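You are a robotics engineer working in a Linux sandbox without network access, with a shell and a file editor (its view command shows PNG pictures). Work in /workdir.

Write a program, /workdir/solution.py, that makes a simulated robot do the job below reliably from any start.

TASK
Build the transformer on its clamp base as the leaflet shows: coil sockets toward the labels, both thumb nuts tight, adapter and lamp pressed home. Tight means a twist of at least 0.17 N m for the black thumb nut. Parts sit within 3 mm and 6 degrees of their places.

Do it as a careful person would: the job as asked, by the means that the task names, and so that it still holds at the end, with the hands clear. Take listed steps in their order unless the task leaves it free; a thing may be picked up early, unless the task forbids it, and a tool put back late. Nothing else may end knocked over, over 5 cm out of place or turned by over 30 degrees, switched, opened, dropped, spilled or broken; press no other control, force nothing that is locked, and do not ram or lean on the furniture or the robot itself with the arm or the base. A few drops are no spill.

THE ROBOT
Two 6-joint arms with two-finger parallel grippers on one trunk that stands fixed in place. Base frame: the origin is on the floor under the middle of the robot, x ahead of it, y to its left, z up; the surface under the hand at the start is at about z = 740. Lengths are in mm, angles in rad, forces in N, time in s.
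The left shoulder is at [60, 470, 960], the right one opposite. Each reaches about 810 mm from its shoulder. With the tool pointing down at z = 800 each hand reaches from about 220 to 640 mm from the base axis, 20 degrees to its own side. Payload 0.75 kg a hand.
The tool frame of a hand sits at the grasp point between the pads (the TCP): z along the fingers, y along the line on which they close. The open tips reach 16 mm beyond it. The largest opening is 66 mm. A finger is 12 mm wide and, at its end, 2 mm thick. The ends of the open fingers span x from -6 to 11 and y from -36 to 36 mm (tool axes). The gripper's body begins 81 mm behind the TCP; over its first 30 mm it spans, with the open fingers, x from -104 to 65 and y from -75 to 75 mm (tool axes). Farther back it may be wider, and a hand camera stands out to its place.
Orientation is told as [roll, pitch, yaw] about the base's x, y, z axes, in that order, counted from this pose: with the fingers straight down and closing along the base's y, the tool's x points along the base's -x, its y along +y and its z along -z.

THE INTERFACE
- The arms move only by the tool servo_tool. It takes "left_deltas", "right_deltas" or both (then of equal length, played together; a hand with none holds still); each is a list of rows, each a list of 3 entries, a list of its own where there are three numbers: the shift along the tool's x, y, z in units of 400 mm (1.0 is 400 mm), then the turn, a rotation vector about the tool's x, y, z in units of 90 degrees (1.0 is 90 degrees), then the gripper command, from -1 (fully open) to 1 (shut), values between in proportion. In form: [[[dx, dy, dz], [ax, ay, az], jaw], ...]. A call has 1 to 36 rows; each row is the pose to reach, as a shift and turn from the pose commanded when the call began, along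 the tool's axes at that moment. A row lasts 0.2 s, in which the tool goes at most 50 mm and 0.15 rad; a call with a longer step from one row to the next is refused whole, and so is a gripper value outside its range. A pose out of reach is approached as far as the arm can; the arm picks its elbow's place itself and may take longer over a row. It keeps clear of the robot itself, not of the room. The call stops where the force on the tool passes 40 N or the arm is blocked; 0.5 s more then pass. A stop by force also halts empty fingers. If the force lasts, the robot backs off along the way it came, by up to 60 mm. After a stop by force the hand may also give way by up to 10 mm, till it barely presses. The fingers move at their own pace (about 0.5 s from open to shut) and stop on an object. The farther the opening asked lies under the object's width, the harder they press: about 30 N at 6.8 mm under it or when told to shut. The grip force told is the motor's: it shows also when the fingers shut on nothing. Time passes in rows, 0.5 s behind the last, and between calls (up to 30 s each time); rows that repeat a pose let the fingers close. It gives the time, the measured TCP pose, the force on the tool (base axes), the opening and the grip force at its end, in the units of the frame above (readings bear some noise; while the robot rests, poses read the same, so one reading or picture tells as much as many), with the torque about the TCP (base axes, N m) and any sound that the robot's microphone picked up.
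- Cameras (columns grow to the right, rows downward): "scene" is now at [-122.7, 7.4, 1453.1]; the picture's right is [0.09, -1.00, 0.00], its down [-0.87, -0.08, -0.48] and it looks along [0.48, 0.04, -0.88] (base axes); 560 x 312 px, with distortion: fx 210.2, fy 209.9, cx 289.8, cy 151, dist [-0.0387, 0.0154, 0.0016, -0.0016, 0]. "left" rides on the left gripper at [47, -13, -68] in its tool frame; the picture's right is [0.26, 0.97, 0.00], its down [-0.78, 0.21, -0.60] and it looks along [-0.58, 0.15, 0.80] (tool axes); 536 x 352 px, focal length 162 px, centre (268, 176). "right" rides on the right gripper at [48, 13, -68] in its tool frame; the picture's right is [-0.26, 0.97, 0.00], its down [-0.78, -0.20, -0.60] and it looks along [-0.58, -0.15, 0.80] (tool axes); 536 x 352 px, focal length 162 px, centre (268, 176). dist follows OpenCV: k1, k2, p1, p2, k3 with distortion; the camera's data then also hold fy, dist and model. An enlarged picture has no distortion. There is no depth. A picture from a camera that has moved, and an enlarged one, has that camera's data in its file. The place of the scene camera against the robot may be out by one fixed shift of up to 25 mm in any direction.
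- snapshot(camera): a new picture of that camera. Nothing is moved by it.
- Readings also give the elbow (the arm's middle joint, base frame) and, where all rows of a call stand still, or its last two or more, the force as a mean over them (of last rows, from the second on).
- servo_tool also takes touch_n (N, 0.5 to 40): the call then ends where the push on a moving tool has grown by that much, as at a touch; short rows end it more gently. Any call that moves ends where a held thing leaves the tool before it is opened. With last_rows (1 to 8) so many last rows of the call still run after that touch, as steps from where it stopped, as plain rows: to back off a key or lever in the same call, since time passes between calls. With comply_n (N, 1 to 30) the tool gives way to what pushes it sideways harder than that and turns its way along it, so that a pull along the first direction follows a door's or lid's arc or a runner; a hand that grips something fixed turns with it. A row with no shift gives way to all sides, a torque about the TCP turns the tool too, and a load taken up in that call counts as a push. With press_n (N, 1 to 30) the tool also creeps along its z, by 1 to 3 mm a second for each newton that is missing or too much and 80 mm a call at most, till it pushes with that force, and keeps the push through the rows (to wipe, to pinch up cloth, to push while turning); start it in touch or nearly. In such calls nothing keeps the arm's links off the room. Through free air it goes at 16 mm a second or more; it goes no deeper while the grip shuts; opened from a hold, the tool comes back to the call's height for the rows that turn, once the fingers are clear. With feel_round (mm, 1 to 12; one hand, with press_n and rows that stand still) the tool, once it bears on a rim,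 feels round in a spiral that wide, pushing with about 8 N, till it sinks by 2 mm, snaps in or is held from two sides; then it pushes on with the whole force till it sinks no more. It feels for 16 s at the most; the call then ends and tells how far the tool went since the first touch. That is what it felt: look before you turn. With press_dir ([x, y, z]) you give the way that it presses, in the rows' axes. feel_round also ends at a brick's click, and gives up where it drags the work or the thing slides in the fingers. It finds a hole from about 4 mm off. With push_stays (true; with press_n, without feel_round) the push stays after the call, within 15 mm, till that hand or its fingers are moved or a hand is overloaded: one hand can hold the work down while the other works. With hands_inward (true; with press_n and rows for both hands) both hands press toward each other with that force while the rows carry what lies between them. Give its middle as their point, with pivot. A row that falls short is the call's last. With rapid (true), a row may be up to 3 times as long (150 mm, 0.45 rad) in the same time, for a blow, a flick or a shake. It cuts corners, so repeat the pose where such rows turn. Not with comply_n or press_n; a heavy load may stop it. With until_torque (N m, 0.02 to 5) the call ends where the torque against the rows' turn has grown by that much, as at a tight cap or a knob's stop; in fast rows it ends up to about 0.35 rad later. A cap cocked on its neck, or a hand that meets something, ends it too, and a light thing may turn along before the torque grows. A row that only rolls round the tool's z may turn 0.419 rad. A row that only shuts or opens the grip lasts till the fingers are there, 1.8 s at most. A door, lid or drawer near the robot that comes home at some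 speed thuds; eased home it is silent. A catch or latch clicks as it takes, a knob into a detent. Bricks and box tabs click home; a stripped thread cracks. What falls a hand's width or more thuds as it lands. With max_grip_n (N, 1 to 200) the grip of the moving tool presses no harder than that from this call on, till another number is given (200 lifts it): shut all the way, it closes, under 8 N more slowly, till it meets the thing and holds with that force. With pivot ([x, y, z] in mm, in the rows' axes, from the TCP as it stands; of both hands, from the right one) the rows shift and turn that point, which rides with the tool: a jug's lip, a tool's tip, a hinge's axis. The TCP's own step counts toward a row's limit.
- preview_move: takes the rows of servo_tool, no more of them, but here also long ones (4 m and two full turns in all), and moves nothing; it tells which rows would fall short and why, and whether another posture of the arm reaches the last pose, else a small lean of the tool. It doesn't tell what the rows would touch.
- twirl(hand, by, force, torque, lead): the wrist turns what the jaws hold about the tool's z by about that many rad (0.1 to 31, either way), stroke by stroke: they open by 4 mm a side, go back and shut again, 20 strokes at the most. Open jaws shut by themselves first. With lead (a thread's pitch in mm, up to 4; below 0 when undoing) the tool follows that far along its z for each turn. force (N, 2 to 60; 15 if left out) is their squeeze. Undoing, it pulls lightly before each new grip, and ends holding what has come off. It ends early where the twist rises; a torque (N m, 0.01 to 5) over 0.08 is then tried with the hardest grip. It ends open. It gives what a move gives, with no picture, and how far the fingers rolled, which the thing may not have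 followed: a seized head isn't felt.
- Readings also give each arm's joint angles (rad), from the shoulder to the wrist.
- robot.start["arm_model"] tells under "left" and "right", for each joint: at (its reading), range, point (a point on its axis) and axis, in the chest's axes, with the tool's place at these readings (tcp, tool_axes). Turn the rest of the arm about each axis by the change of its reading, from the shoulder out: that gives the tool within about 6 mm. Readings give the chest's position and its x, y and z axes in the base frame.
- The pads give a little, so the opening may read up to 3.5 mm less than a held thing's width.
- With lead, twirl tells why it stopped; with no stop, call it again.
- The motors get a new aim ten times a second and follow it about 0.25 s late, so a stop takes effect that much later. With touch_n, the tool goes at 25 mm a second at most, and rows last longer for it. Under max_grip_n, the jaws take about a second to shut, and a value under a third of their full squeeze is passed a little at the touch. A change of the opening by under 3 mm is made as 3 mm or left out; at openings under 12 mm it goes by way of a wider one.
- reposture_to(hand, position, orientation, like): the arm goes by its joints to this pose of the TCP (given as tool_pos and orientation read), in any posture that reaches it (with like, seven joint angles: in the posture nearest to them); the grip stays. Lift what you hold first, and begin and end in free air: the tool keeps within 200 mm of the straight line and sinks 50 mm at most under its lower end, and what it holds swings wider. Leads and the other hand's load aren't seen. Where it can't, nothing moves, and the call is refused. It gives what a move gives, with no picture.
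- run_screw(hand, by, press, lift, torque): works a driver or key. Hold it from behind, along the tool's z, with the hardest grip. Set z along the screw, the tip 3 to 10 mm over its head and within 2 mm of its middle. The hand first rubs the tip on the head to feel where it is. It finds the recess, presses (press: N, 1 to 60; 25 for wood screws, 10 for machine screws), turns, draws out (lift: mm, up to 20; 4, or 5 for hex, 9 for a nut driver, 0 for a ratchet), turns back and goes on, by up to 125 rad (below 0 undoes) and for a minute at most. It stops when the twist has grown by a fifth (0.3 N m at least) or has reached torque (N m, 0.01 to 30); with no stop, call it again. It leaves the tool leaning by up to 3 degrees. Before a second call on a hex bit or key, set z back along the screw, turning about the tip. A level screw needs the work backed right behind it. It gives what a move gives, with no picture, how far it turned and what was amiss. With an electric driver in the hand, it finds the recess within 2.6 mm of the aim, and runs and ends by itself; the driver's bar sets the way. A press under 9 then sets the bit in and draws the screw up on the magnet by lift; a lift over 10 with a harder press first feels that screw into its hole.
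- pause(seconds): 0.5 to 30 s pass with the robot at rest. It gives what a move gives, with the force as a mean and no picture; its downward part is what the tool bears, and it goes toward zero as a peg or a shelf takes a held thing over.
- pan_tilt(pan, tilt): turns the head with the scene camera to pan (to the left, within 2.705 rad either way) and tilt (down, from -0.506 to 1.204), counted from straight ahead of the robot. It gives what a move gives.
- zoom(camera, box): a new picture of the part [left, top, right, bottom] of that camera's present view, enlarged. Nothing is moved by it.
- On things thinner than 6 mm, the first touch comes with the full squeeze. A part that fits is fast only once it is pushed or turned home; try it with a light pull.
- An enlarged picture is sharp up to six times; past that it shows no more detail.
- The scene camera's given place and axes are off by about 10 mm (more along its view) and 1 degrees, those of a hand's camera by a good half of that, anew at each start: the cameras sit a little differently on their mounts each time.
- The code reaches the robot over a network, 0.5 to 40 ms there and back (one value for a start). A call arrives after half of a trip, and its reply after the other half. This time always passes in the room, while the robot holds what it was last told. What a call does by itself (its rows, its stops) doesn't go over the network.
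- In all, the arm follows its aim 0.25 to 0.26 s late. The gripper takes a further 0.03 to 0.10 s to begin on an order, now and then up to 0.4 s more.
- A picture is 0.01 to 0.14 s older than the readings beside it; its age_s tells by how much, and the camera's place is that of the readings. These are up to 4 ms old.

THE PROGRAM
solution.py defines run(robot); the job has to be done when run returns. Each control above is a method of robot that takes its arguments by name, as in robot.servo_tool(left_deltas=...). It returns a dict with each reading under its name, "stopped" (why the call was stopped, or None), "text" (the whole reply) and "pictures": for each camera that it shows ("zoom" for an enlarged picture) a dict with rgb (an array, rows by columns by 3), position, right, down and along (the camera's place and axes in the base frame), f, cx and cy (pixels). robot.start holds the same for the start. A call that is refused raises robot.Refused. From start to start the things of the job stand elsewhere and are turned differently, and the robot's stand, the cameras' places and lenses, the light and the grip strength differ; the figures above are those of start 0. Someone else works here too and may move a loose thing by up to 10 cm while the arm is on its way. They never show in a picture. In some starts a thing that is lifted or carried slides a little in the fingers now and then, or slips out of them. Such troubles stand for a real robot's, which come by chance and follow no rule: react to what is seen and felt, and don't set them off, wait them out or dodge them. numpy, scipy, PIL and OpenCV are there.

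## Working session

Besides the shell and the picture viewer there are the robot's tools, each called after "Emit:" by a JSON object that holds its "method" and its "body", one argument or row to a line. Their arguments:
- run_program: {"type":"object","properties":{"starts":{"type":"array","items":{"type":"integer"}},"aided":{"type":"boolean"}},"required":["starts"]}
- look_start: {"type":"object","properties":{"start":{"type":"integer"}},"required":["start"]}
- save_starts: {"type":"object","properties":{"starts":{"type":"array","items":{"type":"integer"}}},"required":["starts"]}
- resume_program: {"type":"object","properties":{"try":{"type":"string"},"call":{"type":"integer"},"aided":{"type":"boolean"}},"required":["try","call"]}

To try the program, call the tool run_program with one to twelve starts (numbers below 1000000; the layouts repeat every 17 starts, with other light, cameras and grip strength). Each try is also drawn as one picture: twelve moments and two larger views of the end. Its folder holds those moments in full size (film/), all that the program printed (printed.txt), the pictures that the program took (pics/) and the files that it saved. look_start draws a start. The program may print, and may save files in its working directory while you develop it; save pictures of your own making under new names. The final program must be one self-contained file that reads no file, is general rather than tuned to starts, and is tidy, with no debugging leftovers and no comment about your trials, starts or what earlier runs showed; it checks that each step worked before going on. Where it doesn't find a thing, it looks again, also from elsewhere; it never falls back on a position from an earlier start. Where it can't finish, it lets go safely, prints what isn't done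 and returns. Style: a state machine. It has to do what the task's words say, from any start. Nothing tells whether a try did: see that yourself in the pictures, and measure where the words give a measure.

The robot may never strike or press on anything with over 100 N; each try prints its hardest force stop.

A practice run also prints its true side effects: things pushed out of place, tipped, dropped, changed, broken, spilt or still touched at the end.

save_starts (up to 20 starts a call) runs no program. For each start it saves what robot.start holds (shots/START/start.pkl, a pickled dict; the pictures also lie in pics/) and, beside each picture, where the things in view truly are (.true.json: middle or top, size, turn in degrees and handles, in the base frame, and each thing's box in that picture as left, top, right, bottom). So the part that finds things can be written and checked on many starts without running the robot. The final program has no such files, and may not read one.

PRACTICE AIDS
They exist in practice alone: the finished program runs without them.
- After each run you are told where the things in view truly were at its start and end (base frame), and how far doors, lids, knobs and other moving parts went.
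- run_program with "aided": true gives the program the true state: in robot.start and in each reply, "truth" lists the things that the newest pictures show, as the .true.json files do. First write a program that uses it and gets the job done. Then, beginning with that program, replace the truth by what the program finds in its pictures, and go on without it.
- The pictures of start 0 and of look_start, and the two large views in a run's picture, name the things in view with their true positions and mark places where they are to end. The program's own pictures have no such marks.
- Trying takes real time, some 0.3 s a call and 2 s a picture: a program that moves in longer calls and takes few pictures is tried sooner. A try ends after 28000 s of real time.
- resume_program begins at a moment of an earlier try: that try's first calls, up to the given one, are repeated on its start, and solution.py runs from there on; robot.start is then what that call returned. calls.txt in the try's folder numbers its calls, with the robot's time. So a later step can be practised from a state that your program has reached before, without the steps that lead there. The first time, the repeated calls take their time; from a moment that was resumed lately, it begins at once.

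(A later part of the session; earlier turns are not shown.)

```bash
cd /workdir && cat src/h_search.py src/i_bench.py
```

```text
# ---------------------------------------------------------------------------
# Finding a thing anywhere in a view
# ---------------------------------------------------------------------------

@functools.lru_cache
def lying_turns(kind):
    """The different turns in which a thing can lie, each with a cost for being unusual."""
    turns = {}
    for (rank, rest), k in itertools.product(enumerate(kind.rests), range(36)):
        R = rot_z(k * 10 * DEG) @ rest
        turns.setdefault(max(tuple((R @ twin).round(2).ravel() + 0.0) for twin in kind.twins), (R, 0.06 * min(rank, 2)))
    return list(turns.values())


def fill(image, pixels, value):
    hull = cv2.convexHull((pixels.clip(-2e4, 2e4) * 16).astype(np.int32))
    cv2.fillConvexPoly(image, hull, value, cv2.LINE_8, 4)


class Search:
    """Matches a kind's silhouettes to the colours that nothing known explains, then fits its edges."""

    def __init__(self, view, eye, kind, ground, blockers):
        self.view, self.eye, self.kind, self.ground, self.blockers = view, eye, kind, ground, blockers
        wood, mat = view.paint("wood"), view.paint("mat")
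        bare = mat if kind is BOARD else np.maximum(wood, mat)
        colour = np.max([view.paint(name) for name in kind.colours], 0)
        self.unexplained = np.ones_like(mat)
        for shape, place, _ in blockers:
            for solid in shape.solids:
                seen = apply(place, solid.corners)
                if seen[:, 2].max() > 10:
                    fill(self.unexplained, view.project(seen), 0)
        self.unexplained = cv2.erode(self.unexplained, np.ones((3, 3), np.uint8))
        self.merits = cv2.merge([1.5 * colour - 0.5 - 0.5 * bare, 0.6 - 1.2 * bare, -colour]) * self.unexplained[..., None]
        self.colour = colour * self.unexplained * self._table(np.maximum(wood, mat))

    @staticmethod
    def _table(bare):
        """Which pixels lie within the outline of the mat and the board."""
        count, labels, stats, _ = cv2.connectedComponentsWithStats((cv2.blur(bare, (9, 9)) > 0.6).astype(np.uint8))
        table = np.zeros_like(bare)
        if count > 1:
            large = 1 + np.flatnonzero(stats[1:, 4] > 0.1 * stats[1:, 4].max())
            fill(table, np.argwhere(np.isin(labels, large))[:, ::-1], 1)
        return table

    def point(self, pixel, height):
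        """Where the line of sight through a pixel reaches a height."""
        ray = self.eye[:3, :3] @ self.view.rays(pixel)
        return self.eye[:3, 3] + ray * (height - self.eye[2, 3]) / min(ray[2], -0.05)

    def pixels_per_mm(self, point):
        return self.view.f / norm(point - self.eye[:3, 3])

    def seeds(self, count):
        """Pixels in the middle of patches of the right colour and about the right size."""
        height = BOARD_TOP + np.ptp(self.kind.shape.corners, axis=0).min() / 2
        size = np.sqrt(np.sort(np.ptp(self.kind.shape.corners, axis=0))[1:].prod())
        shrink = max(size * self.pixels_per_mm(self.point(self.view.size / 2, height)) / 16, 1)
        small = cv2.resize(self.colour, None, fx=1 / shrink, fy=1 / shrink, interpolation=cv2.INTER_AREA)
        blurred = [cv2.GaussianBlur(small, (0, 0), sigma, borderType=cv2.BORDER_CONSTANT) for sigma in (4, 12)]
        response, found = blurred[0] - 0.8 * blurred[1], []
        while len(found) < count and response.max() > 0.05:
            cell = np.unravel_index(response.argmax(), response.shape)[::-1]
            cv2.circle(response, cell, 11, 0, -1)
            pixel = (np.array(cell) + 0.5) * shrink - 0.5
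            x, y, _ = self.point(pixel, height)
            if 170 < x < (1100 if self.kind is LEAFLET else 780) and abs(y) < 500:
                found.append(pixel)
        return found

    def lying(self, pixel, R, floor):
        """The pose with the turn R whose middle is seen at the pixel."""
        middle = R @ self.kind.shape.middle
        return pose(self.point(pixel, floor + middle[2] - (self.kind.skin @ R[2]).min()) - middle, R)

    def match(self, poses, reach):
        """For poses near each other: their best merits, and where their middles are then seen."""
        shape, back = self.kind.shape, inv(self.eye)
        middle = apply(poses[0], shape.middle)
        scale = min(30 / (shape.radius * self.pixels_per_mm(middle)), 1)
        half, reach = 44, int(30 * reach)
        centre = self.view.project(apply(back, middle))
        levels = int(np.log2(1 / scale))
        merits = self.merits[::2 ** levels, ::2 ** levels]
        warp = np.c_[scale * 2 ** levels * np.eye(2), half + reach - scale * centre]
        patch = cv2.warpAffine(merits, warp, (2 * (half + reach) + 1,) * 2)
        for T in poses:
            seen = back @ T
            origin = self.view.project(apply(seen, shape.middle))
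            stamp = np.zeros((2 * half + 1, 2 * half + 1, 3), np.float32)
            for solid in sorted(shape.solids, key=lambda s: -norm(apply(seen, s.middle))):
                trim = solid.paint in ("steel", "bulb") and self.kind is not BAR
                fill(stamp, (self.view.project(apply(seen, solid.corners)) - origin) * scale + half, (1 - trim, trim, 0))
            whole = stamp.sum(2)
            stamp[..., 2] = cv2.dilate(whole, np.ones((7, 7), np.uint8)) - whole
            _, merit, _, at = cv2.minMaxLoc(cv2.matchTemplate(patch, stamp, cv2.TM_CCORR))
            yield merit / max(whole.sum(), 1), centre + (np.array(at) - reach) / scale

    def rest(self, pixel, R):
        """Where a thing seen at the pixel with about the turn R rests, and how well that is known."""
        T = self.lying(pixel, R, BOARD_TOP)
        for _ in range(3):
            T, flat = self.ground.settle(self.kind, pose(T[:3, 3], R))
            middle = apply(T, self.kind.shape.middle)
            T = shifted(T, self.point(pixel, middle[2]) - middle)
        size = max(self.kind.shape.radius / 40, 1)
        height, tilt = (0.3 / size, 0.4 / size ** 2) if flat else (1.5, 4)
        return T, spread((2.5 * size, 2.5 * size, height), (tilt, tilt, 8), T)

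    def best(self, camera_doubt, favourites, decoys, riders):
        """The best (rating, pose, covariance, fit) of all.

        favourites: (pose, covariance) to try as well.  decoys: points where the thing is not.
        riders: (shape, pose on the thing) of what is built on it."""
        turns, guesses = lying_turns(self.kind), []
        for seed in self.seeds(6 + len(decoys)):
            if any(norm(self.point(seed, decoy[2]) - decoy) < 15 for decoy in decoys):
                continue
            floor = float(self.ground.under(self.point(seed, BOARD_TOP)))
            matches = self.match([self.lying(seed, R, min(floor, BOARD_TOP)) for R, _ in turns], 0.8)
            guesses += [(merit - cost, pixel, R, cost) for (merit, pixel), (R, cost) in zip(matches, turns)]
        guesses.sort(key=lambda guess: -guess[0])
        tries, results = [(T, covariance, -0.15) for T, covariance in favourites], [(0, None, None, None)]
        for merit, pixel, R, cost in guesses:
            if merit < max(guesses[0][0] - 0.25, 0.1) or len(tries) >= 7:
                break
            T = self.lying(pixel, R, BOARD_TOP)
            if not any(same_place(self.kind, T, other, 0.6 * self.kind.shape.radius, 35) for other, _, _ in tries[len(favourites):]):
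                tries.append((*self.rest(pixel, R), cost))
        for T, covariance, cost in tries:
            seen = inv(self.eye) @ T
            across = adjoint(inv(seen))
            blockers = self.blockers + [(shape, seen @ place, 3) for shape, place in riders]
            fit = Fit(self.view, self.kind.shape, seen, covariance + across @ camera_doubt @ across.T, blockers)
            if fit.count > 12:
                merit, _ = next(self.match([self.eye @ fit.T], 0))
                results.append((merit + fit.support * min(fit.visible + 0.4, 1) - cost, T, covariance, fit))
        return max(results, key=lambda result: result[0])


def mismatch(kind, T, goal):
    """By how many mm and degrees the pose T misses goal, or a twin of goal."""
    angle = min(norm(turn_of(T[:3, :3].T @ goal[:3, :3] @ twin)) for twin in kind.twins)
    return norm(apply(T, kind.shape.middle) - apply(goal, kind.shape.middle)), angle / DEG


def same_place(kind, T, other, distance, angle):
    return bool((np.array(mismatch(kind, T, other)) < (distance, angle)).all())


# ---------------------------------------------------------------------------
# The bench: arms, cameras and things as the robot believes them to be
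# ---------------------------------------------------------------------------

class Bench:
    WORK_AREA = np.array([(x, y, z) for x, z in ((190, 740), (740, 900)) for y in (-450, 490)])

    def __init__(self, robot):
        self.robot, self.belief = robot, Belief()
        self.arms = [Arm(robot, side, self.belief) for side in SHOULDERS]
        self.eyes = {arm: Camera(robot, arm.side, arm.camera) for arm in self.arms}
        self.head = Camera(robot, "scene", Node(self.belief, None, np.eye(4), spread(1, 1)))
        self.things = [Thing(self.belief, name, kind) for name, kind in (
            ("board", BOARD), ("leaflet", LEAFLET), ("base", BASE), ("red coil", RED_COIL), ("blue coil", BLUE_COIL),
            ("bar", BAR), ("core", CORE), ("yoke", YOKE), ("lamp", LAMP), ("adapter", ADAPTER),
            ("thumb nut", NUT), ("thumb nut", NUT))]
        self.board, self.leaflet, self.base, _, _, self.bar = self.things[:6]
        for thing in self.things:
            thing.haunts += [(self.board, T, spread((2, 2, 0.3), (0.5, 0.5, 2))) for T in STORAGE.get(thing.kind, ())]
        self.decoys = []  # (kind, point) of finds that a closer look did not bear out

    def others(self, *skipped):
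        """The known things that are not in a hand."""
        held = [arm.load for arm in self.arms]
        return [thing for thing in self.things if thing.known and thing not in skipped and thing not in held]

    # Moving

    def go(self, arm, T):
        """Takes the tool to T along a free path."""
        arm.travel(plan_path(Space(self.others()), arm, arm.posture_for(T)))

    def rise(self, arm, least=35.0):
        """Lifts the hand straight up, and so far that its load comes clear of what is under it."""
        if arm.load:
            skin = apply(arm.load.place, arm.load.kind.skin)
            least = max(least, (Space(self.others()).grown(skin, 3) - skin[:, 2]).max() + 10)
        heights = np.linspace(0, least, int(least / 8) + 2)[1:]
        arm.follow([raised(arm, arm.posture, height) for height in heights], dwell=1)

    def park(self, arm):
        T = pose((300, SHOULDERS[arm.side][1], 1080), TOOL_DOWN)
        if norm(arm.place[:3, 3] - T[:3, 3]) > 50:
            self.go(arm, T)

    def make_room_for(self, arm):
        for other in self.arms:
            if other is not arm:
                self.park(other)

    def view_from(self, arm, point, distance, yaw, ahead=0.3):
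        """Brings the hand's camera to look at a point, from the robot's side or by yaw degrees from its own.

        ahead: how far beyond the fingertips the point is to be seen. Returns whether the arm can do that."""
        R = rot_z(-yaw * DEG * np.sign(SHOULDERS[arm.side][1])) @ TOOL_DOWN
        T = pose(point - R @ apply(arm.camera.local, distance * unit(UP - ahead * Y_AXIS)), R)
        space = Space(self.others())
        points, room = body(arm, arm.posture_for(T[None]), FULL_OPENING)
        if np.isinf(strain(arm.posture_for(T))) or space.cramped(points, np.maximum(room + 6, 18)).any():
            return False
        self.make_room_for(arm)
        arm.travel(plan_path(space, arm, arm.posture_for(T)))
        if arm.jaw < FULL_OPENING:
            arm.set_jaw(FULL_OPENING)
        return True

    # Seeing

    def blockers(self, camera, skipped):
        """What may hide the node skipped from a camera."""
        found = [(thing.shape, thing.place, 0.7) for thing in self.things
                 if thing.known and thing.root.known and thing not in (skipped, self.board)]
        for arm in self.arms:
            own = camera is self.eyes[arm]
            if skipped is not arm.tool:
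                found.append((fingers(round(arm.opening)), arm.place, 1.2 if own else 4))
            if not own:
                _, elbow, wrist, _ = chain(arm.posture)
                found.append((HAND_BODY, arm.place, 8))
                for a, b in ((np.zeros(3), elbow), (elbow, wrist)):
                    axes = Rotation.align_vectors([b - a], [UP])[0].as_matrix()
                    found.append((LIMB, arm.root.place @ pose(a, axes), 12))
        back = inv(camera.node.place)
        return [(shape, back @ T, margin) for shape, T, margin in found]

    def fit(self, camera, view, node, shape=None):
        """Corrects the belief if the view shows a thing about where it is expected.

        Returns the share of its edges that were found: 0 if it is not there, None if it is hidden."""
        T, _, covariance = self.belief.link(camera.node, node)
        covariance, blockers = covariance + self.fit_error(T), self.blockers(camera, node)
        fit = Fit(view, shape or node.shape, T, covariance, blockers)
        if fit.support < 0.5 and fit.in_plain_view and not shape:
            wider = Fit(view, node.shape, T, 3 * covariance + spread(4, 2), blockers, seed=1)
            if wider.support > max(fit.support + 0.15, 0.55) and wider.in_plain_view:
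                fit = wider
        surprise = fit.change @ np.linalg.solve(covariance, fit.change)
        say_fit(self, camera, view, node, fit, surprise)  #dev
        if fit.count < 15 or fit.support < (0.3 if surprise < 30 else 0.5):
            return 0 if fit.in_plain_view else None
        if surprise > 30:
            self.blame(camera, node, fit.change)
        self.take_in(camera, node, fit)
        return fit.support

    @staticmethod
    def fit_error(T):
        """The error that remains in the fit of a thing at T in a camera's frame, most of it in depth."""
        sight = inv(T)[:3, 3]
        return spread(0.15 + 0.0003 * norm(sight), 0.25) + np.pad(0.005 ** 2 * np.outer(sight, sight), (0, 3))

    def take_in(self, camera, node, fit):
        self.belief.correct(self.belief.link(camera.node, node)[1], fit.information, fit.pull, self.fit_error(fit.T))

    def blame(self, camera, node, change):
        """Makes room in the belief for an unforeseen change: the thing has moved, or a hand is not where it seems."""
        hands = [arm.tool for arm in self.arms if (camera is self.eyes[arm]) != (node is arm.load)]
        for culprit in [node] + (hands if not isinstance(node.parent, Thing) else []):
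            local = adjoint(inv(culprit.place) @ node.place) @ change
            culprit.doubt(np.outer(local, local))

    def measure(self, camera, things, framed=None):
        """Fits the things in one picture that holds them all, or those framed."""
        view = camera.look_at(np.vstack([apply(thing.place, thing.shape.corners) for thing in framed or things]))
        return [self.fit(camera, view, thing) for thing in things]

    def locate(self, camera, view, thing):
        """Searches a whole view for a thing; returns whether it is there."""
        thing.known = False
        ground = Ground([other for other in self.others(self.leaflet) if other.root.known])
        search = Search(view, camera.node.place, thing.kind, ground, self.blockers(camera, thing))
        rating, T, covariance, fit = search.best(
            self.belief.link(self.board if self.board.known else None, camera.node)[2],
            [(node.place @ T, covariance) for node, T, covariance in thing.haunts if node.known],
            [point for kind, point in self.decoys if kind is thing.kind],
            [(other.shape, inv(thing.place) @ other.place) for other in self.others() if other.root is thing])
        say('   locate', camera.name, thing.name, round(rating, 2), T is not None and pq(T), fit and round(fit.support, 2))  #dev
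        if rating > 0.62:
            thing.known = True
            thing.put(None, T, covariance + spread((60, 60, 0), (0, 0, 20), T))
            self.take_in(camera, thing, fit)
            self.fit(camera, view, thing)
        return thing.known

    def locate_near(self, arm, thing, point, reach):
        """Searches for a thing around a point through a hand's camera."""
        camera = self.eyes[arm]
        area = point + reach * np.array([(x, y, z) for x in SIDES for y in SIDES for z in (-0.1, 0.3)])
        return self.locate(camera, camera.panorama(area, 2.5 * norm(point - arm.camera.place[:3, 3])), thing)

    def aim_head(self, pan, tilt):
        self.robot.pan_tilt(pan=pan, tilt=tilt)
        told = View(self.robot.snapshot(camera="scene")["pictures"]["scene"]).told
        self.head.node.put(None, told, spread(15, 1.2))

    def survey(self):
        """Checks the loose things in the head camera's view, and searches it for those that are missing."""
        view = self.head.panorama(self.WORK_AREA, 1150)
        for thing in self.others():
            if not thing.parent:
                thing.doubt(spread((2, 2, 0), (0, 0, min(2, 100 / thing.shape.radius)), thing.place))
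                seen = self.fit(self.head, view, thing)
                thing.known = seen is None or seen > 0.45
        for thing in self.things:
            if not thing.known and self.locate(self.head, view, thing) and thing is self.base:
                self.board.flip(HALF_TURN[int(thing.place[:3, 1] @ self.board.place[:3, 1] < 0)])

    def hunt(self, thing):
        """Searches for a thing through the hands' cameras, also behind what hides it from the head."""
        behind = self.base.place[:3, 3] + (80, 0, 0) if self.base.known else np.array([500, 0, BOARD_TOP])
        for arm in self.arms:
            side = np.sign(SHOULDERS[arm.side][1])
            for point, yaw in ((behind + (0, 60 * side, 0), 90), ((520, 280 * side, BOARD_TOP), 45),
                               ((330, 280 * side, BOARD_TOP), 90), ((330, 60 * side, BOARD_TOP), 90)):
                if any(self.view_from(arm, np.array(point), distance, yaw) for distance in (270, 330)):
                    if self.locate_near(arm, thing, np.array(point), 140):
                        return True
        return False

    def see_fingers(self, arm):
        camera, shape = self.eyes[arm], fingers(round(arm.opening, 1))
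        self.fit(camera, camera.look_at(apply(arm.place, shape.point), 12), arm.tool, shape)

    def calibrate(self, arm):
        """Learns where the hand and its camera truly are from views of the fingers, the base and the board."""
        camera, point = self.eyes[arm], self.base.place[:3, 3] + (-20, 30 * np.sign(SHOULDERS[arm.side][1]), 40)
        for distance, yaw in ((340, 35), (290, 90), (280, 0)):
            if self.view_from(arm, point, distance, yaw, ahead=0):
                wide = camera.enlarge(camera.size / 2, 1)
                camera.balance(wide["rgb"])
                self.see_fingers(arm)
                if self.fit(camera, View(wide, camera.gain), self.base):
                    self.fit(camera, View(wide, camera.gain), self.board)
                    self.measure(camera, [self.base])
```

```bash
cd /workdir && cat src/j_job.py
```

```text
# ---------------------------------------------------------------------------
# The leaflet's steps
# ---------------------------------------------------------------------------

class Step:
    """A part, the thing that takes it, and its seat on that thing.

    depth: the height over the seat at which it enters its guide.  stop: the height at which it stands
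    until it is fastened.  play: how far it can be off when seated.  layer: it covers lower layers."""

    def __init__(self, part, holder, seat, depth, play, layer=None, stop=0.0):
        self.part, self.holder, self.seat = part, holder, pose(seat)
        self.depth, self.play, self.layer, self.stop = depth, play, layer, stop
        self.fast, self.done, self.tries = not stop, False, 0

    @property
    def goal(self):
        return self.holder.place @ self.seat

    @property
    def built(self):
        return self.part.known and self.part.parent is self.holder

    def twin(self):
        """Of the turns that leave the part the same, the one that brings it nearest to its seat."""
        return max(self.part.kind.twins, key=lambda R: np.trace(self.goal[:3, :3].T @ self.part.place[:3, :3] @ R))

    def offset(self):
        """How the part is off its seat, along the seat's axes."""
        off = change_between(self.goal, self.part.place @ pose(rotation=self.twin()))
        off[5] *= self.part.kind is not NUT
        return off

    def entered(self):
        off = self.offset()
        return norm(off[:2]) < 2.3 and norm(off[3:]) < 5 * DEG and -4 < off[2] < max(self.depth - 3, 2)

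    def seated(self):
        return self.entered() and self.offset()[2] < 2

    def lose(self):
        self.part.hang_on(None)
        self.fast, self.done = not self.stop, False

    def covers(self, other):
        return self.built and None not in (self.layer, other.layer) and self.layer > other.layer

    def awkwardness(self, T):
        """A cost for tool poses at the seat: what is screwed or pressed is best held from above."""
        lean = np.arccos(np.clip(-T[:, 2, 2], -1, 1))
        return lean ** 2 if self.stop else np.zeros(len(T))


def leaflet_steps(things):
    _, _, base, red, blue, bar, core, yoke, lamp, adapter, *nuts = things
    return [Step(core, base, (0, 0, POCKET_FLOOR + 35), 19, spread((0.5, 0.5, 1), (0.5, 0.2, 0.5)), layer=0),
            Step(blue, core, (-LEG_X, 0, 7), 50, spread((0.5, 0.5, 1), (0.5, 0.5, 2)), layer=1),
            Step(red, core, (LEG_X, 0, 7), 50, spread((0.5, 0.5, 1), (0.5, 0.5, 2)), layer=1),
            Step(yoke, core, (0, 0, 45), 0, spread((3, 3, 0.3), (0.3, 0.3, 5)), layer=2),
            Step(bar, base, (0, 0, 109), 24, spread((0.6, 0.6, 1), (0.5, 0.3, 0.4)), layer=3),
            Step(nuts[0], base, (-POST_X, 0, 121.5), 14, spread((0.3, 0.3, 6), (1, 1, 60)), stop=5.5),
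            Step(nuts[1], base, (POST_X, 0, 121.5), 14, spread((0.3, 0.3, 6), (1, 1, 60)), stop=5.5),
            Step(adapter, blue, (0, SOCKET_Y, 11.5), 15, spread((0.5, 0.5, 6), 1), stop=6),
            Step(lamp, red, (0, SOCKET_Y, 11.5), 15, spread((0.5, 0.5, 6), 1), stop=6)]


# ---------------------------------------------------------------------------
# The job: a state machine. Each state is a method that returns the next one.
# ---------------------------------------------------------------------------

class Job:
    MAX_TRIES = 24  # grasps and setbacks for one step
    HEAD_POSES = ((0.0, 0.85), (0.15, 0.8), (-0.15, 0.9))
    NUT_OPENING = 42.0  # mm
    LIGHT_GRIP, FULL_GRIP = 10, 200  # N
    SNUG, TIGHT = 0.18, 0.36  # N m as read, with up to 0.1 of the wrist's own friction
    PUSHES = (6, 12, 18, 24, 30)  # N

    def __init__(self, robot):
        self.bench = Bench(robot)
        self.steps = leaflet_steps(self.bench.things)
        self.step, self.arm, self.transfer = self.steps[0], self.bench.arms[0], None
        self.calibrated, self.mishaps = False, 0

    @property
    def part(self):
        return self.step.part

    @property
    def camera(self):
        return self.bench.eyes[self.arm]

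    def after_setback(self, state, trouble):
        print(f"{self.part.name}: {trouble}")
        self.step.tries += 1
        self.mishaps += 1
        if state == self.finish:
            return self.report
        if state == self.give_up:
            return self.finish
        return self.recover if self.step.tries <= self.MAX_TRIES else self.give_up

    # Looking and deciding

    def start(self):
        for arm in self.bench.arms:
            arm.take_over()
        return self.search

    def search(self):
        """Looks over the table with the arms out of the way, and closer for what the next step needs."""
        bench = self.bench
        for arm in bench.arms:
            bench.park(arm)
        if not bench.board.known:
            bench.aim_head(*self.HEAD_POSES[self.step.tries % len(self.HEAD_POSES)])
        bench.survey()
        if not bench.board.known:
            raise Setback("the board is not in sight")
        if bench.base.known and not self.calibrated:
            for arm in bench.arms[::-1]:
                bench.calibrate(arm)
            self.calibrated = True
        self.pick_step()
        for thing in (bench.base, self.part):
            if not thing.known and not bench.hunt(thing):
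                bench.decoys.clear()
                raise Setback(f"the {thing.name} is not in sight")
        if not self.step.built and self.step.entered():
            self.part.hang_on(self.step.holder)
        return self.check

    def check(self):
        """Looks from close by whether the part put on last sits in its place, and the loose yoke in its own."""
        bench = self.bench
        clamped = any(step.built and step.stop for step in self.steps)
        steps = [step for step in self.steps if step.built and (not step.done or step.part.kind is YOKE and not clamped)]
        for step in steps:
            step.part.doubt(spread(1.2, 1.2))
        unsure, amiss, looks = steps, [], 0
        for arm, yaw in itertools.product(sorted(bench.arms, key=lambda arm: arm is not self.arm), (25, 65, -10)):
            point = np.mean([step.part.middle for step in unsure], 0) if unsure and looks < 3 else None
            if point is not None and any(bench.view_from(arm, point, distance, yaw) for distance in (170, 220, 280)):
                bench.base.doubt(spread((1, 1, 0), (0, 0, 0.5)))
                parts = [step.part for step in unsure]
                seen = dict(zip([None] + unsure, bench.measure(bench.eyes[arm], [bench.base] + parts)))
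                if seen[None] == 0:
                    raise Setback("the base is not where it was")
                say('  check', *[f'{s.part.name} {seen[s] and round(seen[s], 2)} {dq(s.offset())}' for s in unsure], truth_off(self))  #dev
                amiss += [step for step in unsure if seen[step] == 0 or not step.entered()]
                unsure = [step for step in unsure if not ((seen[step] or 0) > 0.4 and step.entered())]
                looks += 1
        for step in steps:
            if step in unsure and (amiss.count(step) > 1 or not step.done):
                step.lose()
                step.part.known = False
            elif step not in unsure:
                step.part.flip(step.twin())
                step.done = step.fast and step.seated()
                if step.done or step.stop:
                    step.part.tie(step.seat, step.play)
        return self.choose

    def pick_step(self):
        """Takes up the first step that is not done; a post gets the nearest nut that is free."""
        self.step = step = next((step for step in self.steps if not step.done), self.step)
        if step.part.kind is NUT and not step.built:
            rival = next(other for other in self.steps if other.part.kind is NUT and other is not step)
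            distances = [norm(nut.middle - step.goal[:3, 3]) if nut.known else np.inf for nut in (step.part, rival.part)]
            if distances[1] < distances[0] and not rival.built:
                step.part, rival.part = rival.part, step.part

    def choose(self):
        """Decides what to do next, and with which hand and grasp."""
        bench = self.bench
        self.pick_step()
        step = self.step
        if step.done:
            return self.finish
        step.tries += 1
        if step.tries > self.MAX_TRIES:
            return self.give_up
        if not (self.part.known and bench.base.known and self.calibrated):
            return self.search
        if self.part.kind is NUT and step.built:
            return self.run_down
        in_the_way = [other for other in self.steps if other.covers(step)]
        if in_the_way:
            self.step = in_the_way[-1]
            self.transfer = plan_removal(Space(bench.others(self.part)), bench.arms, self.part)
        else:
            self.transfer = plan_transfer(Space(bench.others(self.part)), bench.arms, step)
        if not self.transfer:
            self.part.known = False
            self.step.lose()
            raise Setback("no way to take it to its place")
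        self.arm, self.mishaps = self.transfer.arm, 0
        say(self.part.name, self.arm.side, 'at', pq(self.part.place), 'grasp', pq(self.transfer.grasp), 'rest', self.transfer.rest is not None and pq(self.transfer.rest))  #dev
        return self.approach

    # Picking up

    def approach(self):
        """Hovers over the part and makes sure that it lies as planned."""
        bench, arm, part = self.bench, self.arm, self.part
        bench.make_room_for(arm)
        space, planned = Space(bench.others()), part.place
        at_part = arm.posture_for(planned @ self.transfer.grasp)
        for height in (55, 75, 100, 130, 165):
            hover = raised(arm, at_part, height)
            points, room = body(arm, hover[None], FULL_OPENING)
            if not space.cramped(points, room + 6).any():
                break
        arm.travel(plan_path(space, arm, hover))
        arm.set_jaw(FULL_OPENING)
        part.doubt(spread((2, 2, 0.3), (1, 1, 3), planned))
        if (bench.measure(self.camera, [part])[0] or 0) < 0.42:
            self.step.lose()
            if not bench.locate_near(arm, part, part.middle, part.shape.radius + 40):
                bench.decoys.append((part.kind, apply(planned, part.shape.middle)))
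                raise Setback("it is not where it was")
            return self.choose
        moved = change_between(planned, part.place)
        return self.grasp if norm(moved[:3]) < 8 and norm(moved[3:]) < 10 * DEG else self.choose

    def grasp(self):
        bench, arm, part, transfer = self.bench, self.arm, self.part, self.transfer
        arm.set_jaw(transfer.width + GRASP_PLAY)
        bench.go(arm, shifted(part.place @ transfer.grasp, 35 * UP))
        bench.see_fingers(arm)
        for height in (16, 0, 0):
            if bench.measure(self.camera, [part])[0] == 0:
                raise Setback("it is not where it was")
            target = shifted(part.place @ transfer.grasp, height * UP)
            say('  off', dq(change_between(target, arm.place)))  #dev
            if norm(change_between(target, arm.place)[:3]) > 2:
                arm.slide(target, 7, free=height > 0, dwell=1)
        arm.set_jaw(0, max_grip_n=self.FULL_GRIP)
        say('  width', arm.opening, transfer.width, arm.reply[arm.side + '_finger_force'])  #dev
        if not -4.5 < arm.opening - transfer.width < 2:
            arm.grudges.append(arm.place)
            raise Setback("it is not between the fingers")
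        plugged = self.step.built and self.step.stop
        self.step.lose()
        held = inv(arm.place) @ part.place
        square = turn(np.cross(held[:3, :3] @ transfer.grasp[:3, 1], Y_AXIS))
        centre = apply(held, transfer.point)
        part.put(arm.tool, pose(centre * (1, 0, 1), square) @ pose(-centre) @ held, np.zeros((6, 6)))
        arm.load = part
        self.loosen(1.5, 3)
        if plugged:
            part.flip(self.step.twin())
            return self.press
        bench.rise(arm)
        self.see_load(1, 3)
        say('  in hand', dq(change_between(transfer.grasp, inv(part.local))))  #dev
        return self.carry

    def loosen(self, shift, angle):
        """Allows for the held part's sliding (mm) and turning (degrees) between the pads."""
        across = adjoint(inv(self.part.local) @ pose(FINGERTIP - 5 * UP))
        self.part.doubt(across @ spread((shift, shift / 6, shift), (angle / 4, angle, angle / 6)) @ across.T)

    def holds_part(self):
        return self.arm.load is not None and self.arm.opening > self.transfer.width - 4.5

    def see_load(self, shift, angle, others=()):
        """Measures how the part sits in the fingers, along with other things in the same picture."""
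        if not self.holds_part():
            raise Setback("it has slipped from the fingers")
        self.loosen(shift, angle)
        seen = self.bench.measure(self.camera, [self.part, *others], [self.part, *others[-1:]])
        if seen[0] is not None and seen[0] < 0.4:
            self.loosen(6, 15)
            if self.bench.measure(self.camera, [self.part])[0] == 0:
                raise Setback("it has slid in the fingers")
        return seen[1:]

    # Putting down

    def carry(self):
        """Decides where the part can go with the grasp that the hand truly has."""
        arm, part, step, transfer = self.arm, self.part, self.step, self.transfer
        space, grasp = Space(self.bench.others()), inv(part.local)
        if transfer.to_seat and self.mishaps < 3:
            goals = np.array([step.goal @ pose(rotation=twin) @ grasp for twin in part.kind.twins])
            costs = posture_costs(space, arm, goals, transfer.width + RELEASE_PLAY, step.depth + 14, lenient=True)
            if np.isfinite(costs.min()):
                part.flip(part.kind.twins[(costs + step.awkwardness(goals)).argmin()].T)
                return self.align
        now = part.place[:3, :3]
        places = [] if transfer.rest is None else [transfer.rest]
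        for turns in ([], [nearest_twin(part.kind, R, now) for R in part.kind.rests]):
            places += resting_places(space, part.kind, turns) if turns else []
            if places:
                costs = posture_costs(space, arm, np.array(places) @ grasp, transfer.width + RELEASE_PLAY, 30, lenient=True)
                if np.isfinite(costs.min()):
                    transfer.to_seat, transfer.rest = False, places[(costs - np.array(places)[:, 2, :3] @ now[2]).argmin()]
                    return self.set_down
        return self.abandon

    def set_down(self):
        bench, arm, part, rest = self.bench, self.arm, self.part, self.transfer.rest
        bench.go(arm, shifted(rest, 20 * UP) @ inv(part.local))
        self.see_load(2, 3)
        view = View(self.camera.enlarge(self.camera.size / 2, 1), self.camera.gain)
        for thing in (bench.board, bench.base):
            bench.fit(self.camera, view, thing)
        arm.slide(shifted(rest, 5 * UP) @ inv(part.local), 7, dwell=1)
        arm.slide(shifted(rest, -2 * UP) @ inv(part.local), 3, free=False, dwell=1)
        self.let_go()
        part.put(None, pose(np.r_[part.place[:2, 3], rest[2, 3]], rest[:3, :3]), spread((2, 2, 0.3), (1, 1, 4), rest))
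        bench.rise(arm)
        part.known = bench.measure(self.camera, [part])[0] != 0
        return self.choose

    def abandon(self):
        """Lowers the part as it is onto the freest spot of the board, and lets it settle as it will."""
        bench, arm, part = self.bench, self.arm, self.part
        space, skin = Space(bench.others()), apply(part.place, part.kind.skin)
        shifts = np.array([(x, y, 0.0) for x in range(-240, 241, 20) for y in range(-300, 301, 20)])
        hand, room = body(arm, arm.posture[None], arm.opening)
        points, room = np.vstack([skin, hand[0, :-8]]), np.r_[np.full(len(skin), 3), room[:-8]]
        for shift in shifts:
            shift[2] = (space.grown(points + shift, room) - points[:, 2]).max()
        goals = np.array([shifted(arm.place, shift) for shift in shifts])
        costs = strain(arm.posture_for(goals), 0.08) + shifts[:, 2] / 3 + np.linalg.norm(goals[:, :2, 3] - (380, 0), axis=1) / 60
        bench.go(arm, shifted(goals[costs.argmin()], 15 * UP))
        arm.slide(goals[costs.argmin()], 4, free=False, dwell=1)
        self.let_go()
        part.known = False
        bench.rise(arm)
        return self.search

    def let_go(self):
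        self.arm.set_jaw(self.transfer.width + RELEASE_PLAY)
        self.part.hang_on(None)
        self.arm.load = None

    # Fitting a part into its seat

    def tool_at(self, height):
        """The tool's pose that holds the part so high over its seat."""
        return self.step.goal @ pose(height * UP) @ inv(self.part.local)

    def watch(self, shift=0.7, angle=1.0):
        """Measures the held part against its seat; returns how it is off."""
        bench, step = self.bench, self.step
        below = list(dict.fromkeys([bench.base, step.holder]))
        bench.base.doubt(spread((0.2, 0.2, 0), (0, 0, 0.1)))
        near = self.see_load(shift, angle, below)
        far = bench.measure(bench.head, [*below, self.part], [self.part, step.holder])
        if not any(near + far[:-1]):
            raise Setback("the base is not where it was")
        say('  off seat', dq(step.offset()), 'F', self.arm.reply[self.arm.side + '_ft_force'], truth_off(self))  #dev
        return step.offset()

    def align(self):
        """Brings the part right over the mouth of its guide."""
        bench, arm, step = self.bench, self.arm, self.step
        bench.go(arm, self.tool_at(step.depth + 16))
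        before = self.part.local
        self.watch(2, 3)
        slid = change_between(before, self.part.local)
        if norm(slid[:3]) > 5 or norm(slid[3:]) > 6 * DEG:
            return self.carry
        for height in (9, 5, 2):
            arm.slide(self.tool_at(step.depth + height), 4, dwell=1)
            self.watch()
        return self.insert

    def insert(self):
        arm, step = self.arm, self.step
        if not any(node is step.holder and np.allclose(T, step.seat) for node, T, _ in self.part.haunts):
            self.part.haunts += [(step.holder, shifted(step.seat, height * UP), spread((2, 2, 3), 4))
                                 for height in {0, step.stop, step.depth}]
        if step.depth:
            arm.slide(self.tool_at(step.depth - 5), 2, free=False, dwell=1)
            if self.watch()[2] > step.depth - 2:
                raise Setback("it has come down on the rim")
        arm.slide(self.tool_at(step.stop - 2), 4, free=False, dwell=1)
        self.watch()
        if not step.entered() or step.offset()[2] > step.stop + max(step.depth / 4, 2):
            raise Setback("it does not go down")
        return self.press if self.part.kind in (ADAPTER, LAMP) else self.release

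    def press(self):
        """Pushes a module down harder and harder until it snaps home."""
        arm, step = self.arm, self.step
        try:
            for push in self.PUSHES:
                arm.push = -push * UP
                arm.slide(self.tool_at(step.stop - 2), 2, free=False, dwell=2)
                say('  push', push, arm.reply[arm.side + '_ft_force'], arm.reply.get('heard'), truth_off(self))  #dev
                step.fast = "snap" in str(arm.reply.get("heard")) or self.watch()[2] < 1.5
                if step.fast:
                    break
        except Setback as trouble:
            print(f"{self.part.name}: {trouble}")
            step.fast = True
        arm.push = np.zeros(3)
        arm.grudges.append(arm.place)
        return self.release

    def release(self):
        bench, arm, step, part = self.bench, self.arm, self.step, self.part
        height = step.offset()[2]
        self.let_go()
        part.hang_on(step.holder)
        part.shift(np.r_[0, 0, -height / 2, 0, 0, 0])
        part.doubt(spread((0.7, 0.7, abs(height) / 2 + 1), 1))
        bench.rise(arm)
        bench.base.doubt(spread((1, 1, 0), (0, 0, 0.5)))
        seen = bench.measure(self.camera, [bench.base, part], [part, step.holder])[1]
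        say('  released', dq(step.offset()), truth_off(self))  #dev
        return self.run_down if part.kind is NUT and seen and step.entered() else self.check

    # Screwing a nut

    def centre_on_nut(self, roll):
        """Brings the open fingers around the nut, with the last joint at the angle roll."""
        bench, arm, nut = self.bench, self.arm, self.part
        for _ in range(5):
            nut.doubt(spread((0, 0, 0.5), 0))
            bench.base.doubt(spread((0.3, 0.3, 0), (0, 0, 0.2)))
            if bench.measure(self.camera, [bench.base, bench.bar, nut], [bench.base, nut])[2] == 0:
                raise Setback("it is not on its stud")
            T = turning_pose(arm, nut) @ pose(rotation=rot_z(roll))
            off = change_between(T, arm.place)
            if norm(off[:2]) < 0.9 and abs(off[2]) < 1.2:
                break
            arm.slide(shifted(T, 8 * UP * (off[2] < -15)), 5, dwell=1)

    def check_nut_grip(self):
        if not 20.5 < self.arm.opening < 27:
            raise Setback("it is not between the fingers")

    def run_down(self):
        """Spins the nut down its stud in long strokes, until it is close over the bar."""
        bench, step, nut = self.bench, self.step, self.part
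        nut.flip(step.twin())
        nut.tie(step.seat, step.play)
        self.arm = arm = min(bench.arms, key=lambda arm: norm(arm.root.place[:2, 3] - nut.middle[:2]))
        bench.make_room_for(arm)
        bench.go(arm, shifted(turning_pose(arm, nut) @ pose(rotation=rot_z(-2)), 25 * UP))
        arm.set_jaw(self.NUT_OPENING)
        bench.see_fingers(arm)
        for _ in range(7):
            self.centre_on_nut(-2)
            if step.offset()[2] < 1.8:
                break
            arm.squeeze(0, max_grip_n=self.LIGHT_GRIP)
            for angle in (-2, 0, 2):
                arm.roll(angle)
                self.check_nut_grip()
            say('  stroke twist', round(arm.twist, 2), arm.opening, 'h', step.offset()[2].round(1), truth_off(self))  #dev
            arm.squeeze(self.NUT_OPENING)
            arm.roll(-2)
        return self.tighten

    def tighten(self):
        """Turns the nut on in small steps with the full grip, until it has twice resisted firmly."""
        arm = self.arm
        for _ in range(12):
            arm.roll(-1.3)
            self.centre_on_nut(-1.3)
            arm.squeeze(0, max_grip_n=self.FULL_GRIP)
            twists, angle = [0], -1.3
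            while angle < 1.3 and not self.step.fast:
                self.check_nut_grip()
                angle += 0.07 if max(twists[-2:]) > self.SNUG else 0.2
                arm.roll(angle)
                twists.append(arm.twist)
                self.step.fast = sum(twist > self.TIGHT for twist in twists) >= 2
            say('  tighten', np.round(twists[1:], 2), arm.opening, arm.reply.get('heard'), 'h', self.step.offset()[2].round(1), truth_off(self))  #dev
            arm.squeeze(self.NUT_OPENING)
            if self.step.fast:
                self.bench.rise(arm)
                return self.check
        raise Setback("it does not get tight")

    # Setbacks and the end

    def recover(self):
        """Frees the hand; then tries again with the part that it holds, or takes a fresh look."""
        bench, arm = self.bench, self.arm
        arm.push = np.zeros(3)
        if self.holds_part():
            if self.mishaps == 3:
                arm.grudges.append(arm.place)
            bench.rise(arm, 15)
            arm.take_over()
            if self.mishaps > 5:
                return self.abandon
            if bench.measure(bench.head, [bench.base])[0] == 0:
                bench.locate(bench.head, bench.head.panorama(bench.WORK_AREA, 1150), bench.base)
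                bench.base.known = True
            self.see_load(2, 4)
            return self.carry
        if arm.load:
            arm.load.hang_on(None)
            arm.load.known, arm.load = False, None
        if arm.jaw < arm.opening - 1:
            arm.squeeze(min(arm.opening + GRASP_PLAY, FULL_OPENING))
        if arm.place[2, 3] < BOARD_TOP + 180:
            bench.rise(arm)
        for arm in bench.arms:
            if not arm.synced:
                arm.take_over()
        return self.search

    def give_up(self):
        if self.holds_part():
            self.bench.rise(self.arm, 15)
            self.abandon()
        return self.finish

    def finish(self):
        for arm in self.bench.arms:
            self.bench.park(arm)
        return self.report

    def report(self):
        undone = [step.part.name for step in self.steps if not step.done]
        print("Not done: " + ", ".join(undone) if undone else "The transformer is built.")


def run(robot):
    job = Job(robot)
    state = job.start
    while state:
        try:
            state = state()
        except (Setback, robot.Refused) as trouble:
            state = job.after_setback(state, trouble)
```

```bash
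cd /workdir && cat dev/log.py dev/main.py dev/exp.py; cat tmp/tr.sh; ls tmp | head -80
```

```text
# ---- dev only ----
import pickle, time, os, traceback, sys, glob
np.set_printoptions(precision=2, suppress=True, linewidth=200)
KIND_NAMES = {id(v): k for k, v in list(globals().items()) if isinstance(v, Kind)}
class Log:
    def __init__(s, robot):
        s.r = robot; s.start = robot.start; s.Refused = robot.Refused; s.log = [('start', {}, s.slim(robot.start), 0)]; s.tag = None
        s.truth = {}; s.clock = 0; s.take(robot.start); s.offset = 0; s.out = open('trace.txt', 'w'); s.t0 = time.time()
    def take(s, r):
        s.clock = r.get('clock', s.clock)
        if r.get('truth'):
            s.last_truth = r['truth']
            for n in {t['name'] for t in r['truth']}: s.truth[n] = [t for t in r['truth'] if t['name'] == n]
    def slim(s, r):
        r = dict(r); r['pictures'] = {c: {k: v for k, v in p.items() if k != 'rgb'} for c, p in r.get('pictures', {}).items()}; return r
    def __getattr__(s, n):
        if n in ('last_truth',): raise AttributeError(n)
        def f(**k):
            t = time.time(); r = getattr(s.r, n)(**k); s.log.append((n, dict(k, tag=s.tag), s.slim(r), time.time() - t)); s.take(r); return r
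        return f
    @property
    def calls(s): return len(s.log) - 1 + s.offset
    def save(s): pickle.dump(s.log, open('log.pkl', 'wb')); s.out.flush()
RB = None
def say(*a):
    print(f'[{RB.calls} {RB.clock:.0f}s]', *a, file=RB.out, flush=True)
def checkpoint(obj, name):
    class P(pickle.Pickler):
        def persistent_id(self, o):
            if o is RB: return 'robot'
            if isinstance(o, Kind): return 'g:' + KIND_NAMES[id(o)]
            if isinstance(o, type) and globals().get(o.__name__) is o: return 'g:' + o.__name__
            if isinstance(o, (View, Space)): return 'none'
    P(open(f'ck_{RB.calls:04d}_{name}.pkl', 'wb'), 2).dump(obj)
def restore(path):
    class U(pickle.Unpickler):
        def persistent_load(self, i): return RB if i == 'robot' else None if i == 'none' else globals()[i[2:]]
    RB.offset = int(os.path.basename(path).split('_')[1]); return U(open(path, 'rb')).load()
def pq(T): return np.r_[T[:3, 3], turn_of(T) / DEG].round(1)
def dq(c): return np.r_[c[:3], c[3:] / DEG].round(1)
def overlay(view, fits, name):
    im = np.clip(view.rgb, 0, 255).astype(np.uint8)[..., ::-1]
    k = 1.5 if im.shape[1] < 700 else 1
    im = cv2.resize(cv2.LUT(im, (255 * (np.arange(256) / 255) ** .8).astype(np.uint8)), None, fx=k, fy=k, interpolation=cv2.INTER_CUBIC)
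    for f in fits:
        if not hasattr(f, 'edge'): continue
        for p, w in zip(view.project(apply(f.T, f.edge.local)), f.weight):
            x, y = ((p + .5) * k - .5).round().astype(int)
            cv2.rectangle(im, (x, y), (x + 1, y + 1), (0, 255, 0) if w > .5 else (255, 0, 255), -1)
    cv2.putText(im, name, (4, 14), 0, 0.5, (0, 255, 255), 1)
    os.makedirs('fits', exist_ok=True); cv2.imwrite(f'fits/{name}.jpg', im, [cv2.IMWRITE_JPEG_QUALITY, 88])
def say_fit(s, camera, view, node, f, m):
    if not hasattr(view, 'fits'): view.fits = []; view.name = f'{RB.calls:04d}_{camera.name}'
    bl = [(next((KIND_NAMES[id(k)] for k in globals().values() if isinstance(k, Kind) and k.shape is sh), None) or ('HAND_BODY' if sh is HAND_BODY else 'LIMB' if sh is LIMB else 2 * float(sh.corners[0, 1] * -1 - .33)), T, m) for sh, T, m in f.blockers]
    if hasattr(node, 'kind') and view.size[0] < 700:
        os.makedirs('fits', exist_ok=True); pickle.dump(dict(call=RB.calls - RB.offset, cam=camera.name, gain=camera.gain, kind=KIND_NAMES[id(node.kind)], T=f.expected, cov=f.covariance, blockers=bl, found=f.T, support=f.support, held=isinstance(node.parent, Node) and not isinstance(node.parent, Thing)), open(f'fits/{view.name}_{len(view.fits)}.pkl', 'wb'))
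    view.fits.append(f); overlay(view, view.fits, view.name)
    c = f.change; R = node.place[:3, :3]
    ok = f.count >= 15 and f.support >= (0.3 if m < 30 else 0.5)
    say(f'   fit {camera.name[0]} {getattr(node, "name", "fingers")}', ('ok' if m < 30 else 'JUMP') if ok else 'NO' if f.in_plain_view else 'hid', f'n{f.count:.0f} s{f.support:.2f} v{f.visible:.2f} m{m:.0f}', dq(np.r_[R @ c[:3], R @ c[3:]]))
def begin(robot):
    global RB
    RB = Log(robot); return RB
RESUME = None
MAX_CALLS = 2200
TRUE_NAMES = {'core': 'horseshoe core', 'yoke': 'iron yoke', 'bar': 'clamp bar', 'blue coil': 'blue coil', 'red coil': 'red coil', 'thumb nut': 'black thumb nut', 'adapter': 'coax adapter', 'lamp': 'white lamp module'}
def truth_off(job):
    """true offset of the part's middle from its seat, in the base's axes"""
    try:
        b = RB.truth['clamp base'][0]; B = pose(np.r_[b['centre'][:2], 749], rot_z(b['yaw'] * DEG))
        seat = job.step.seat; h = job.step.holder
        for s in job.steps[::-1]:
            if s.part is h: seat = s.seat @ seat; h = s.holder
        want = apply(seat, job.part.shape.middle)
        t = min(RB.truth[TRUE_NAMES[job.part.name]], key=lambda t: norm(apply(inv(B), t['centre']) - want))
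        return f"T{(apply(inv(B), t['centre']) - want).round(0)} y{t['yaw'] - b['yaw']:.0f} t{t['tilt']}"
    except Exception as e:
        return ''
def run(robot):
    rb = begin(robot)
    try:
        if RESUME:
            job = restore(glob.glob('/workdir/runs/' + RESUME + '*')[0]); state = getattr(job, job.state)
        else:
            job = Job(rb); state = job.start
        while state and rb.calls < MAX_CALLS:
            job.state = state.__name__; say('==', job.state, f'({time.time() - rb.t0:.0f})')
            if job.state in ('choose', 'align', 'search', 'run_down', 'tighten', 'press'): checkpoint(job, job.state)
            try:
                state = state()
            except (Setback, robot.Refused) as e:
                say('SETBACK', job.part.name, e); state = job.after_setback(state, e)
    except Exception:
        say('CRASH', traceback.format_exc()); raise
    finally:
        rb.save()
def run(robot):
    rb = begin(robot)
    try:
        job = restore(glob.glob('/workdir/runs/030_start2/ck_0051*')[0]); arm = job.arm
        def lev(q):
            T, e, w, ax = chain(q); return norm(w[:2]), norm(T[:2, 3]), T[2, 3] + 960
        job.bench.rise(arm, 150)
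        q = arm.posture.copy(); q[0] = -1.0; q[3] = 0; q[5] = 0
        arm.travel([q])
        for q2, q3, q5 in ((0.45, 1.15, 1.5), (0.55, 1.0, 1.55), (0.65, 0.85, 1.6), (0.75, 0.7, 1.6), (0.65, 0.85, 1.3), (0.65, 0.85, 1.0), (0.75, 0.7, 1.0), (0.85, 0.6, 0.9)):
            q[[1, 2, 4]] = q2, q3, q5
            try:
                arm.travel([q]); a = arm.joints.read.copy()
                arm.synced = False
                arm.follow([q - (0, d, 0, 0, 0, 0) for d in (0.015, 0.03, 0.045, 0.06)], dwell=2)
                say('try', q2, q3, q5, np.round(lev(a)), 'rose', (a[1] - arm.joints.read[1]).round(3), 'F', arm.reply['left_ft_force'])
            except Setback as e:
                say('try', q2, q3, q5, np.round(lev(arm.joints.read)), e)
                if 'left the tool' in str(e): break
    except Exception:
        say('CRASH', traceback.format_exc()); raise
    finally:
        rb.save()
#!/bin/bash
# usage: tr.sh run [from-call] [all]
f=$(ls -d /workdir/runs/$1* | head -1)/trace.txt
awk -v n=${2:-0} '{c=substr($1,2)+0} c>=n' $f | { if [ -z "$3" ]; then grep -v -E ' fit .* (ok|hid) '; else cat; fi; } | sed 's/  */ /g; s/\[ /[/g; s/-0\. /0 /g; s/\. / /g' | cut -c1-${W:-150}
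a.png
an1.py
an10.py
an11.py
an2.py
an3.py
an4.py
an5.py
an6.py
an7.py
an8.py
an9.py
cal.pkl
cal2.pkl
d1.txt
d2.txt
drv.py
flex.pkl
found0.pkl
found1.pkl
found10.pkl
found11.pkl
found12.pkl
found13.pkl
found14.pkl
found15.pkl
found16.pkl
found2.pkl
found3.pkl
found4.pkl
found5.pkl
found6.pkl
found7.pkl
found8.pkl
found9.pkl
hdr.py
lib.py
lib2.py
o1.txt
o2.txt
pan.py
res.pkl
shapes0.py
t1.py
t2.py
t3.py
t4.py
t5.py
t6.py
tdet.py
tflex.py
tflex2.py
top.txt
tplan.py
tr.sh
treplay.py
v1.py
v2.py
```

```bash
cd /workdir && cat tmp/t2.py; python tmp/t2.py 031_start2 1 20 left 2>&1 | cut -c1-220
```

```text
exec(open('/workdir/tmp/lib2.py').read())
run,a,b,h=sys.argv[1],int(sys.argv[2]),int(sys.argv[3]),sys.argv[4]
log=load(run)
for i in range(a,b):
    n,k,r,_=log[i]
    if n in('zoom','snapshot'): continue
    print(i,n[:6],len(k.get(h+'_deltas',[])),np.array(r[h+'_tool_pos']).round(0),'q',qread(r,h).round(2),'F',np.round(r[h+'_ft_force']),'w',r[h+'_gripper_width'],(r['stopped'] or '')[28:60],r.get('heard') or '')
1 servo_ 20 [494. 253. 996.] q [-0.54  0.23  1.53  0.22  1.06  2.48] F [  1.  -1. -13.] w 19.8  
2 servo_ 23 [314.  58. 997.] q [-1.01  0.22  1.52 -0.03  1.06 -0.04] F [  1.  -2. -11.] w 19.8  
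3 servo_ 7 [316.  54. 996.] q [-1.01  0.44  1.17 -0.02  1.5  -0.05] F [-10.  17. -11.] w 19.8  
4 servo_ 6 [ 314.   57. 1023.] q [-1.01  0.38  1.17 -0.02  1.5  -0.04] F [  6. -12.  -6.] w 19.8  
5 servo_ 5 [328.  33. 992.] q [-1.01  0.54  1.02 -0.02  1.55 -0.05] F [-12.  17. -12.] w 19.8  
6 servo_ 6 [ 327.   36. 1022.] q [-1.01  0.48  1.01 -0.02  1.56 -0.05] F [ 10. -18.  -2.] w 19.8  
7 servo_ 5 [340.  16. 984.] q [-1.01  0.64  0.87 -0.02  1.6  -0.05] F [-13.  20. -13.] w 19.8  
8 servo_ 6 [ 339.   18. 1018.] q [-1.01  0.58  0.86 -0.02  1.6  -0.04] F [  2.  -4. -11.] w 19.8  
9 servo_ 5 [356.  -8. 976.] q [-1.01  0.74  0.72 -0.02  1.6  -0.04] F [-9. 15. -9.] w 19.8  
10 servo_ 6 [354.  -7. 974.] q [-1.01  0.74  0.73 -0.02  1.6  -0.04] F [ 5. -8.  1.] w 19.8 : the force on the tool passed i 
11 servo_ 6 [358. -14. 968.] q [-1.01  0.74  0.76 -0.02  1.53 -0.04] F [-11.  18. -11.] w 19.8 : the force on the tool passed i 
12 servo_ 8 [370. -32. 968.] q [-1.01  0.73  0.77 -0.02  1.4  -0.05] F [-12.  19. -11.] w 19.8 : the force on the tool passed i 
13 servo_ 7 [ 415. -102. 1034.] q [-1.01  0.74  0.7  -0.02  1.   -0.05] F [-11.  16. -12.] w 19.8  
14 servo_ 6 [ 414. -101. 1030.] q [-1.01  0.74  0.7  -0.02  1.   -0.05] F [-4.  7. -6.] w 19.8 : the force on the tool passed i 
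15 servo_ 5 [ 431. -128. 1031.] q [-1.01  0.82  0.59 -0.03  0.9  -0.05] F [-10.  15.  -8.] w 19.8  
16 servo_ 6 [ 430. -126. 1019.] q [-1.01  0.83  0.61 -0.03  0.9  -0.05] F [-16.  26. -13.] w 19.8 : the force on the tool passed i 
Traceback (most recent call last):
  File "/workdir/tmp/t2.py", line 5, in <module>
    n,k,r,_=log[i]
            ~~~^^^
IndexError: list index out of range
```

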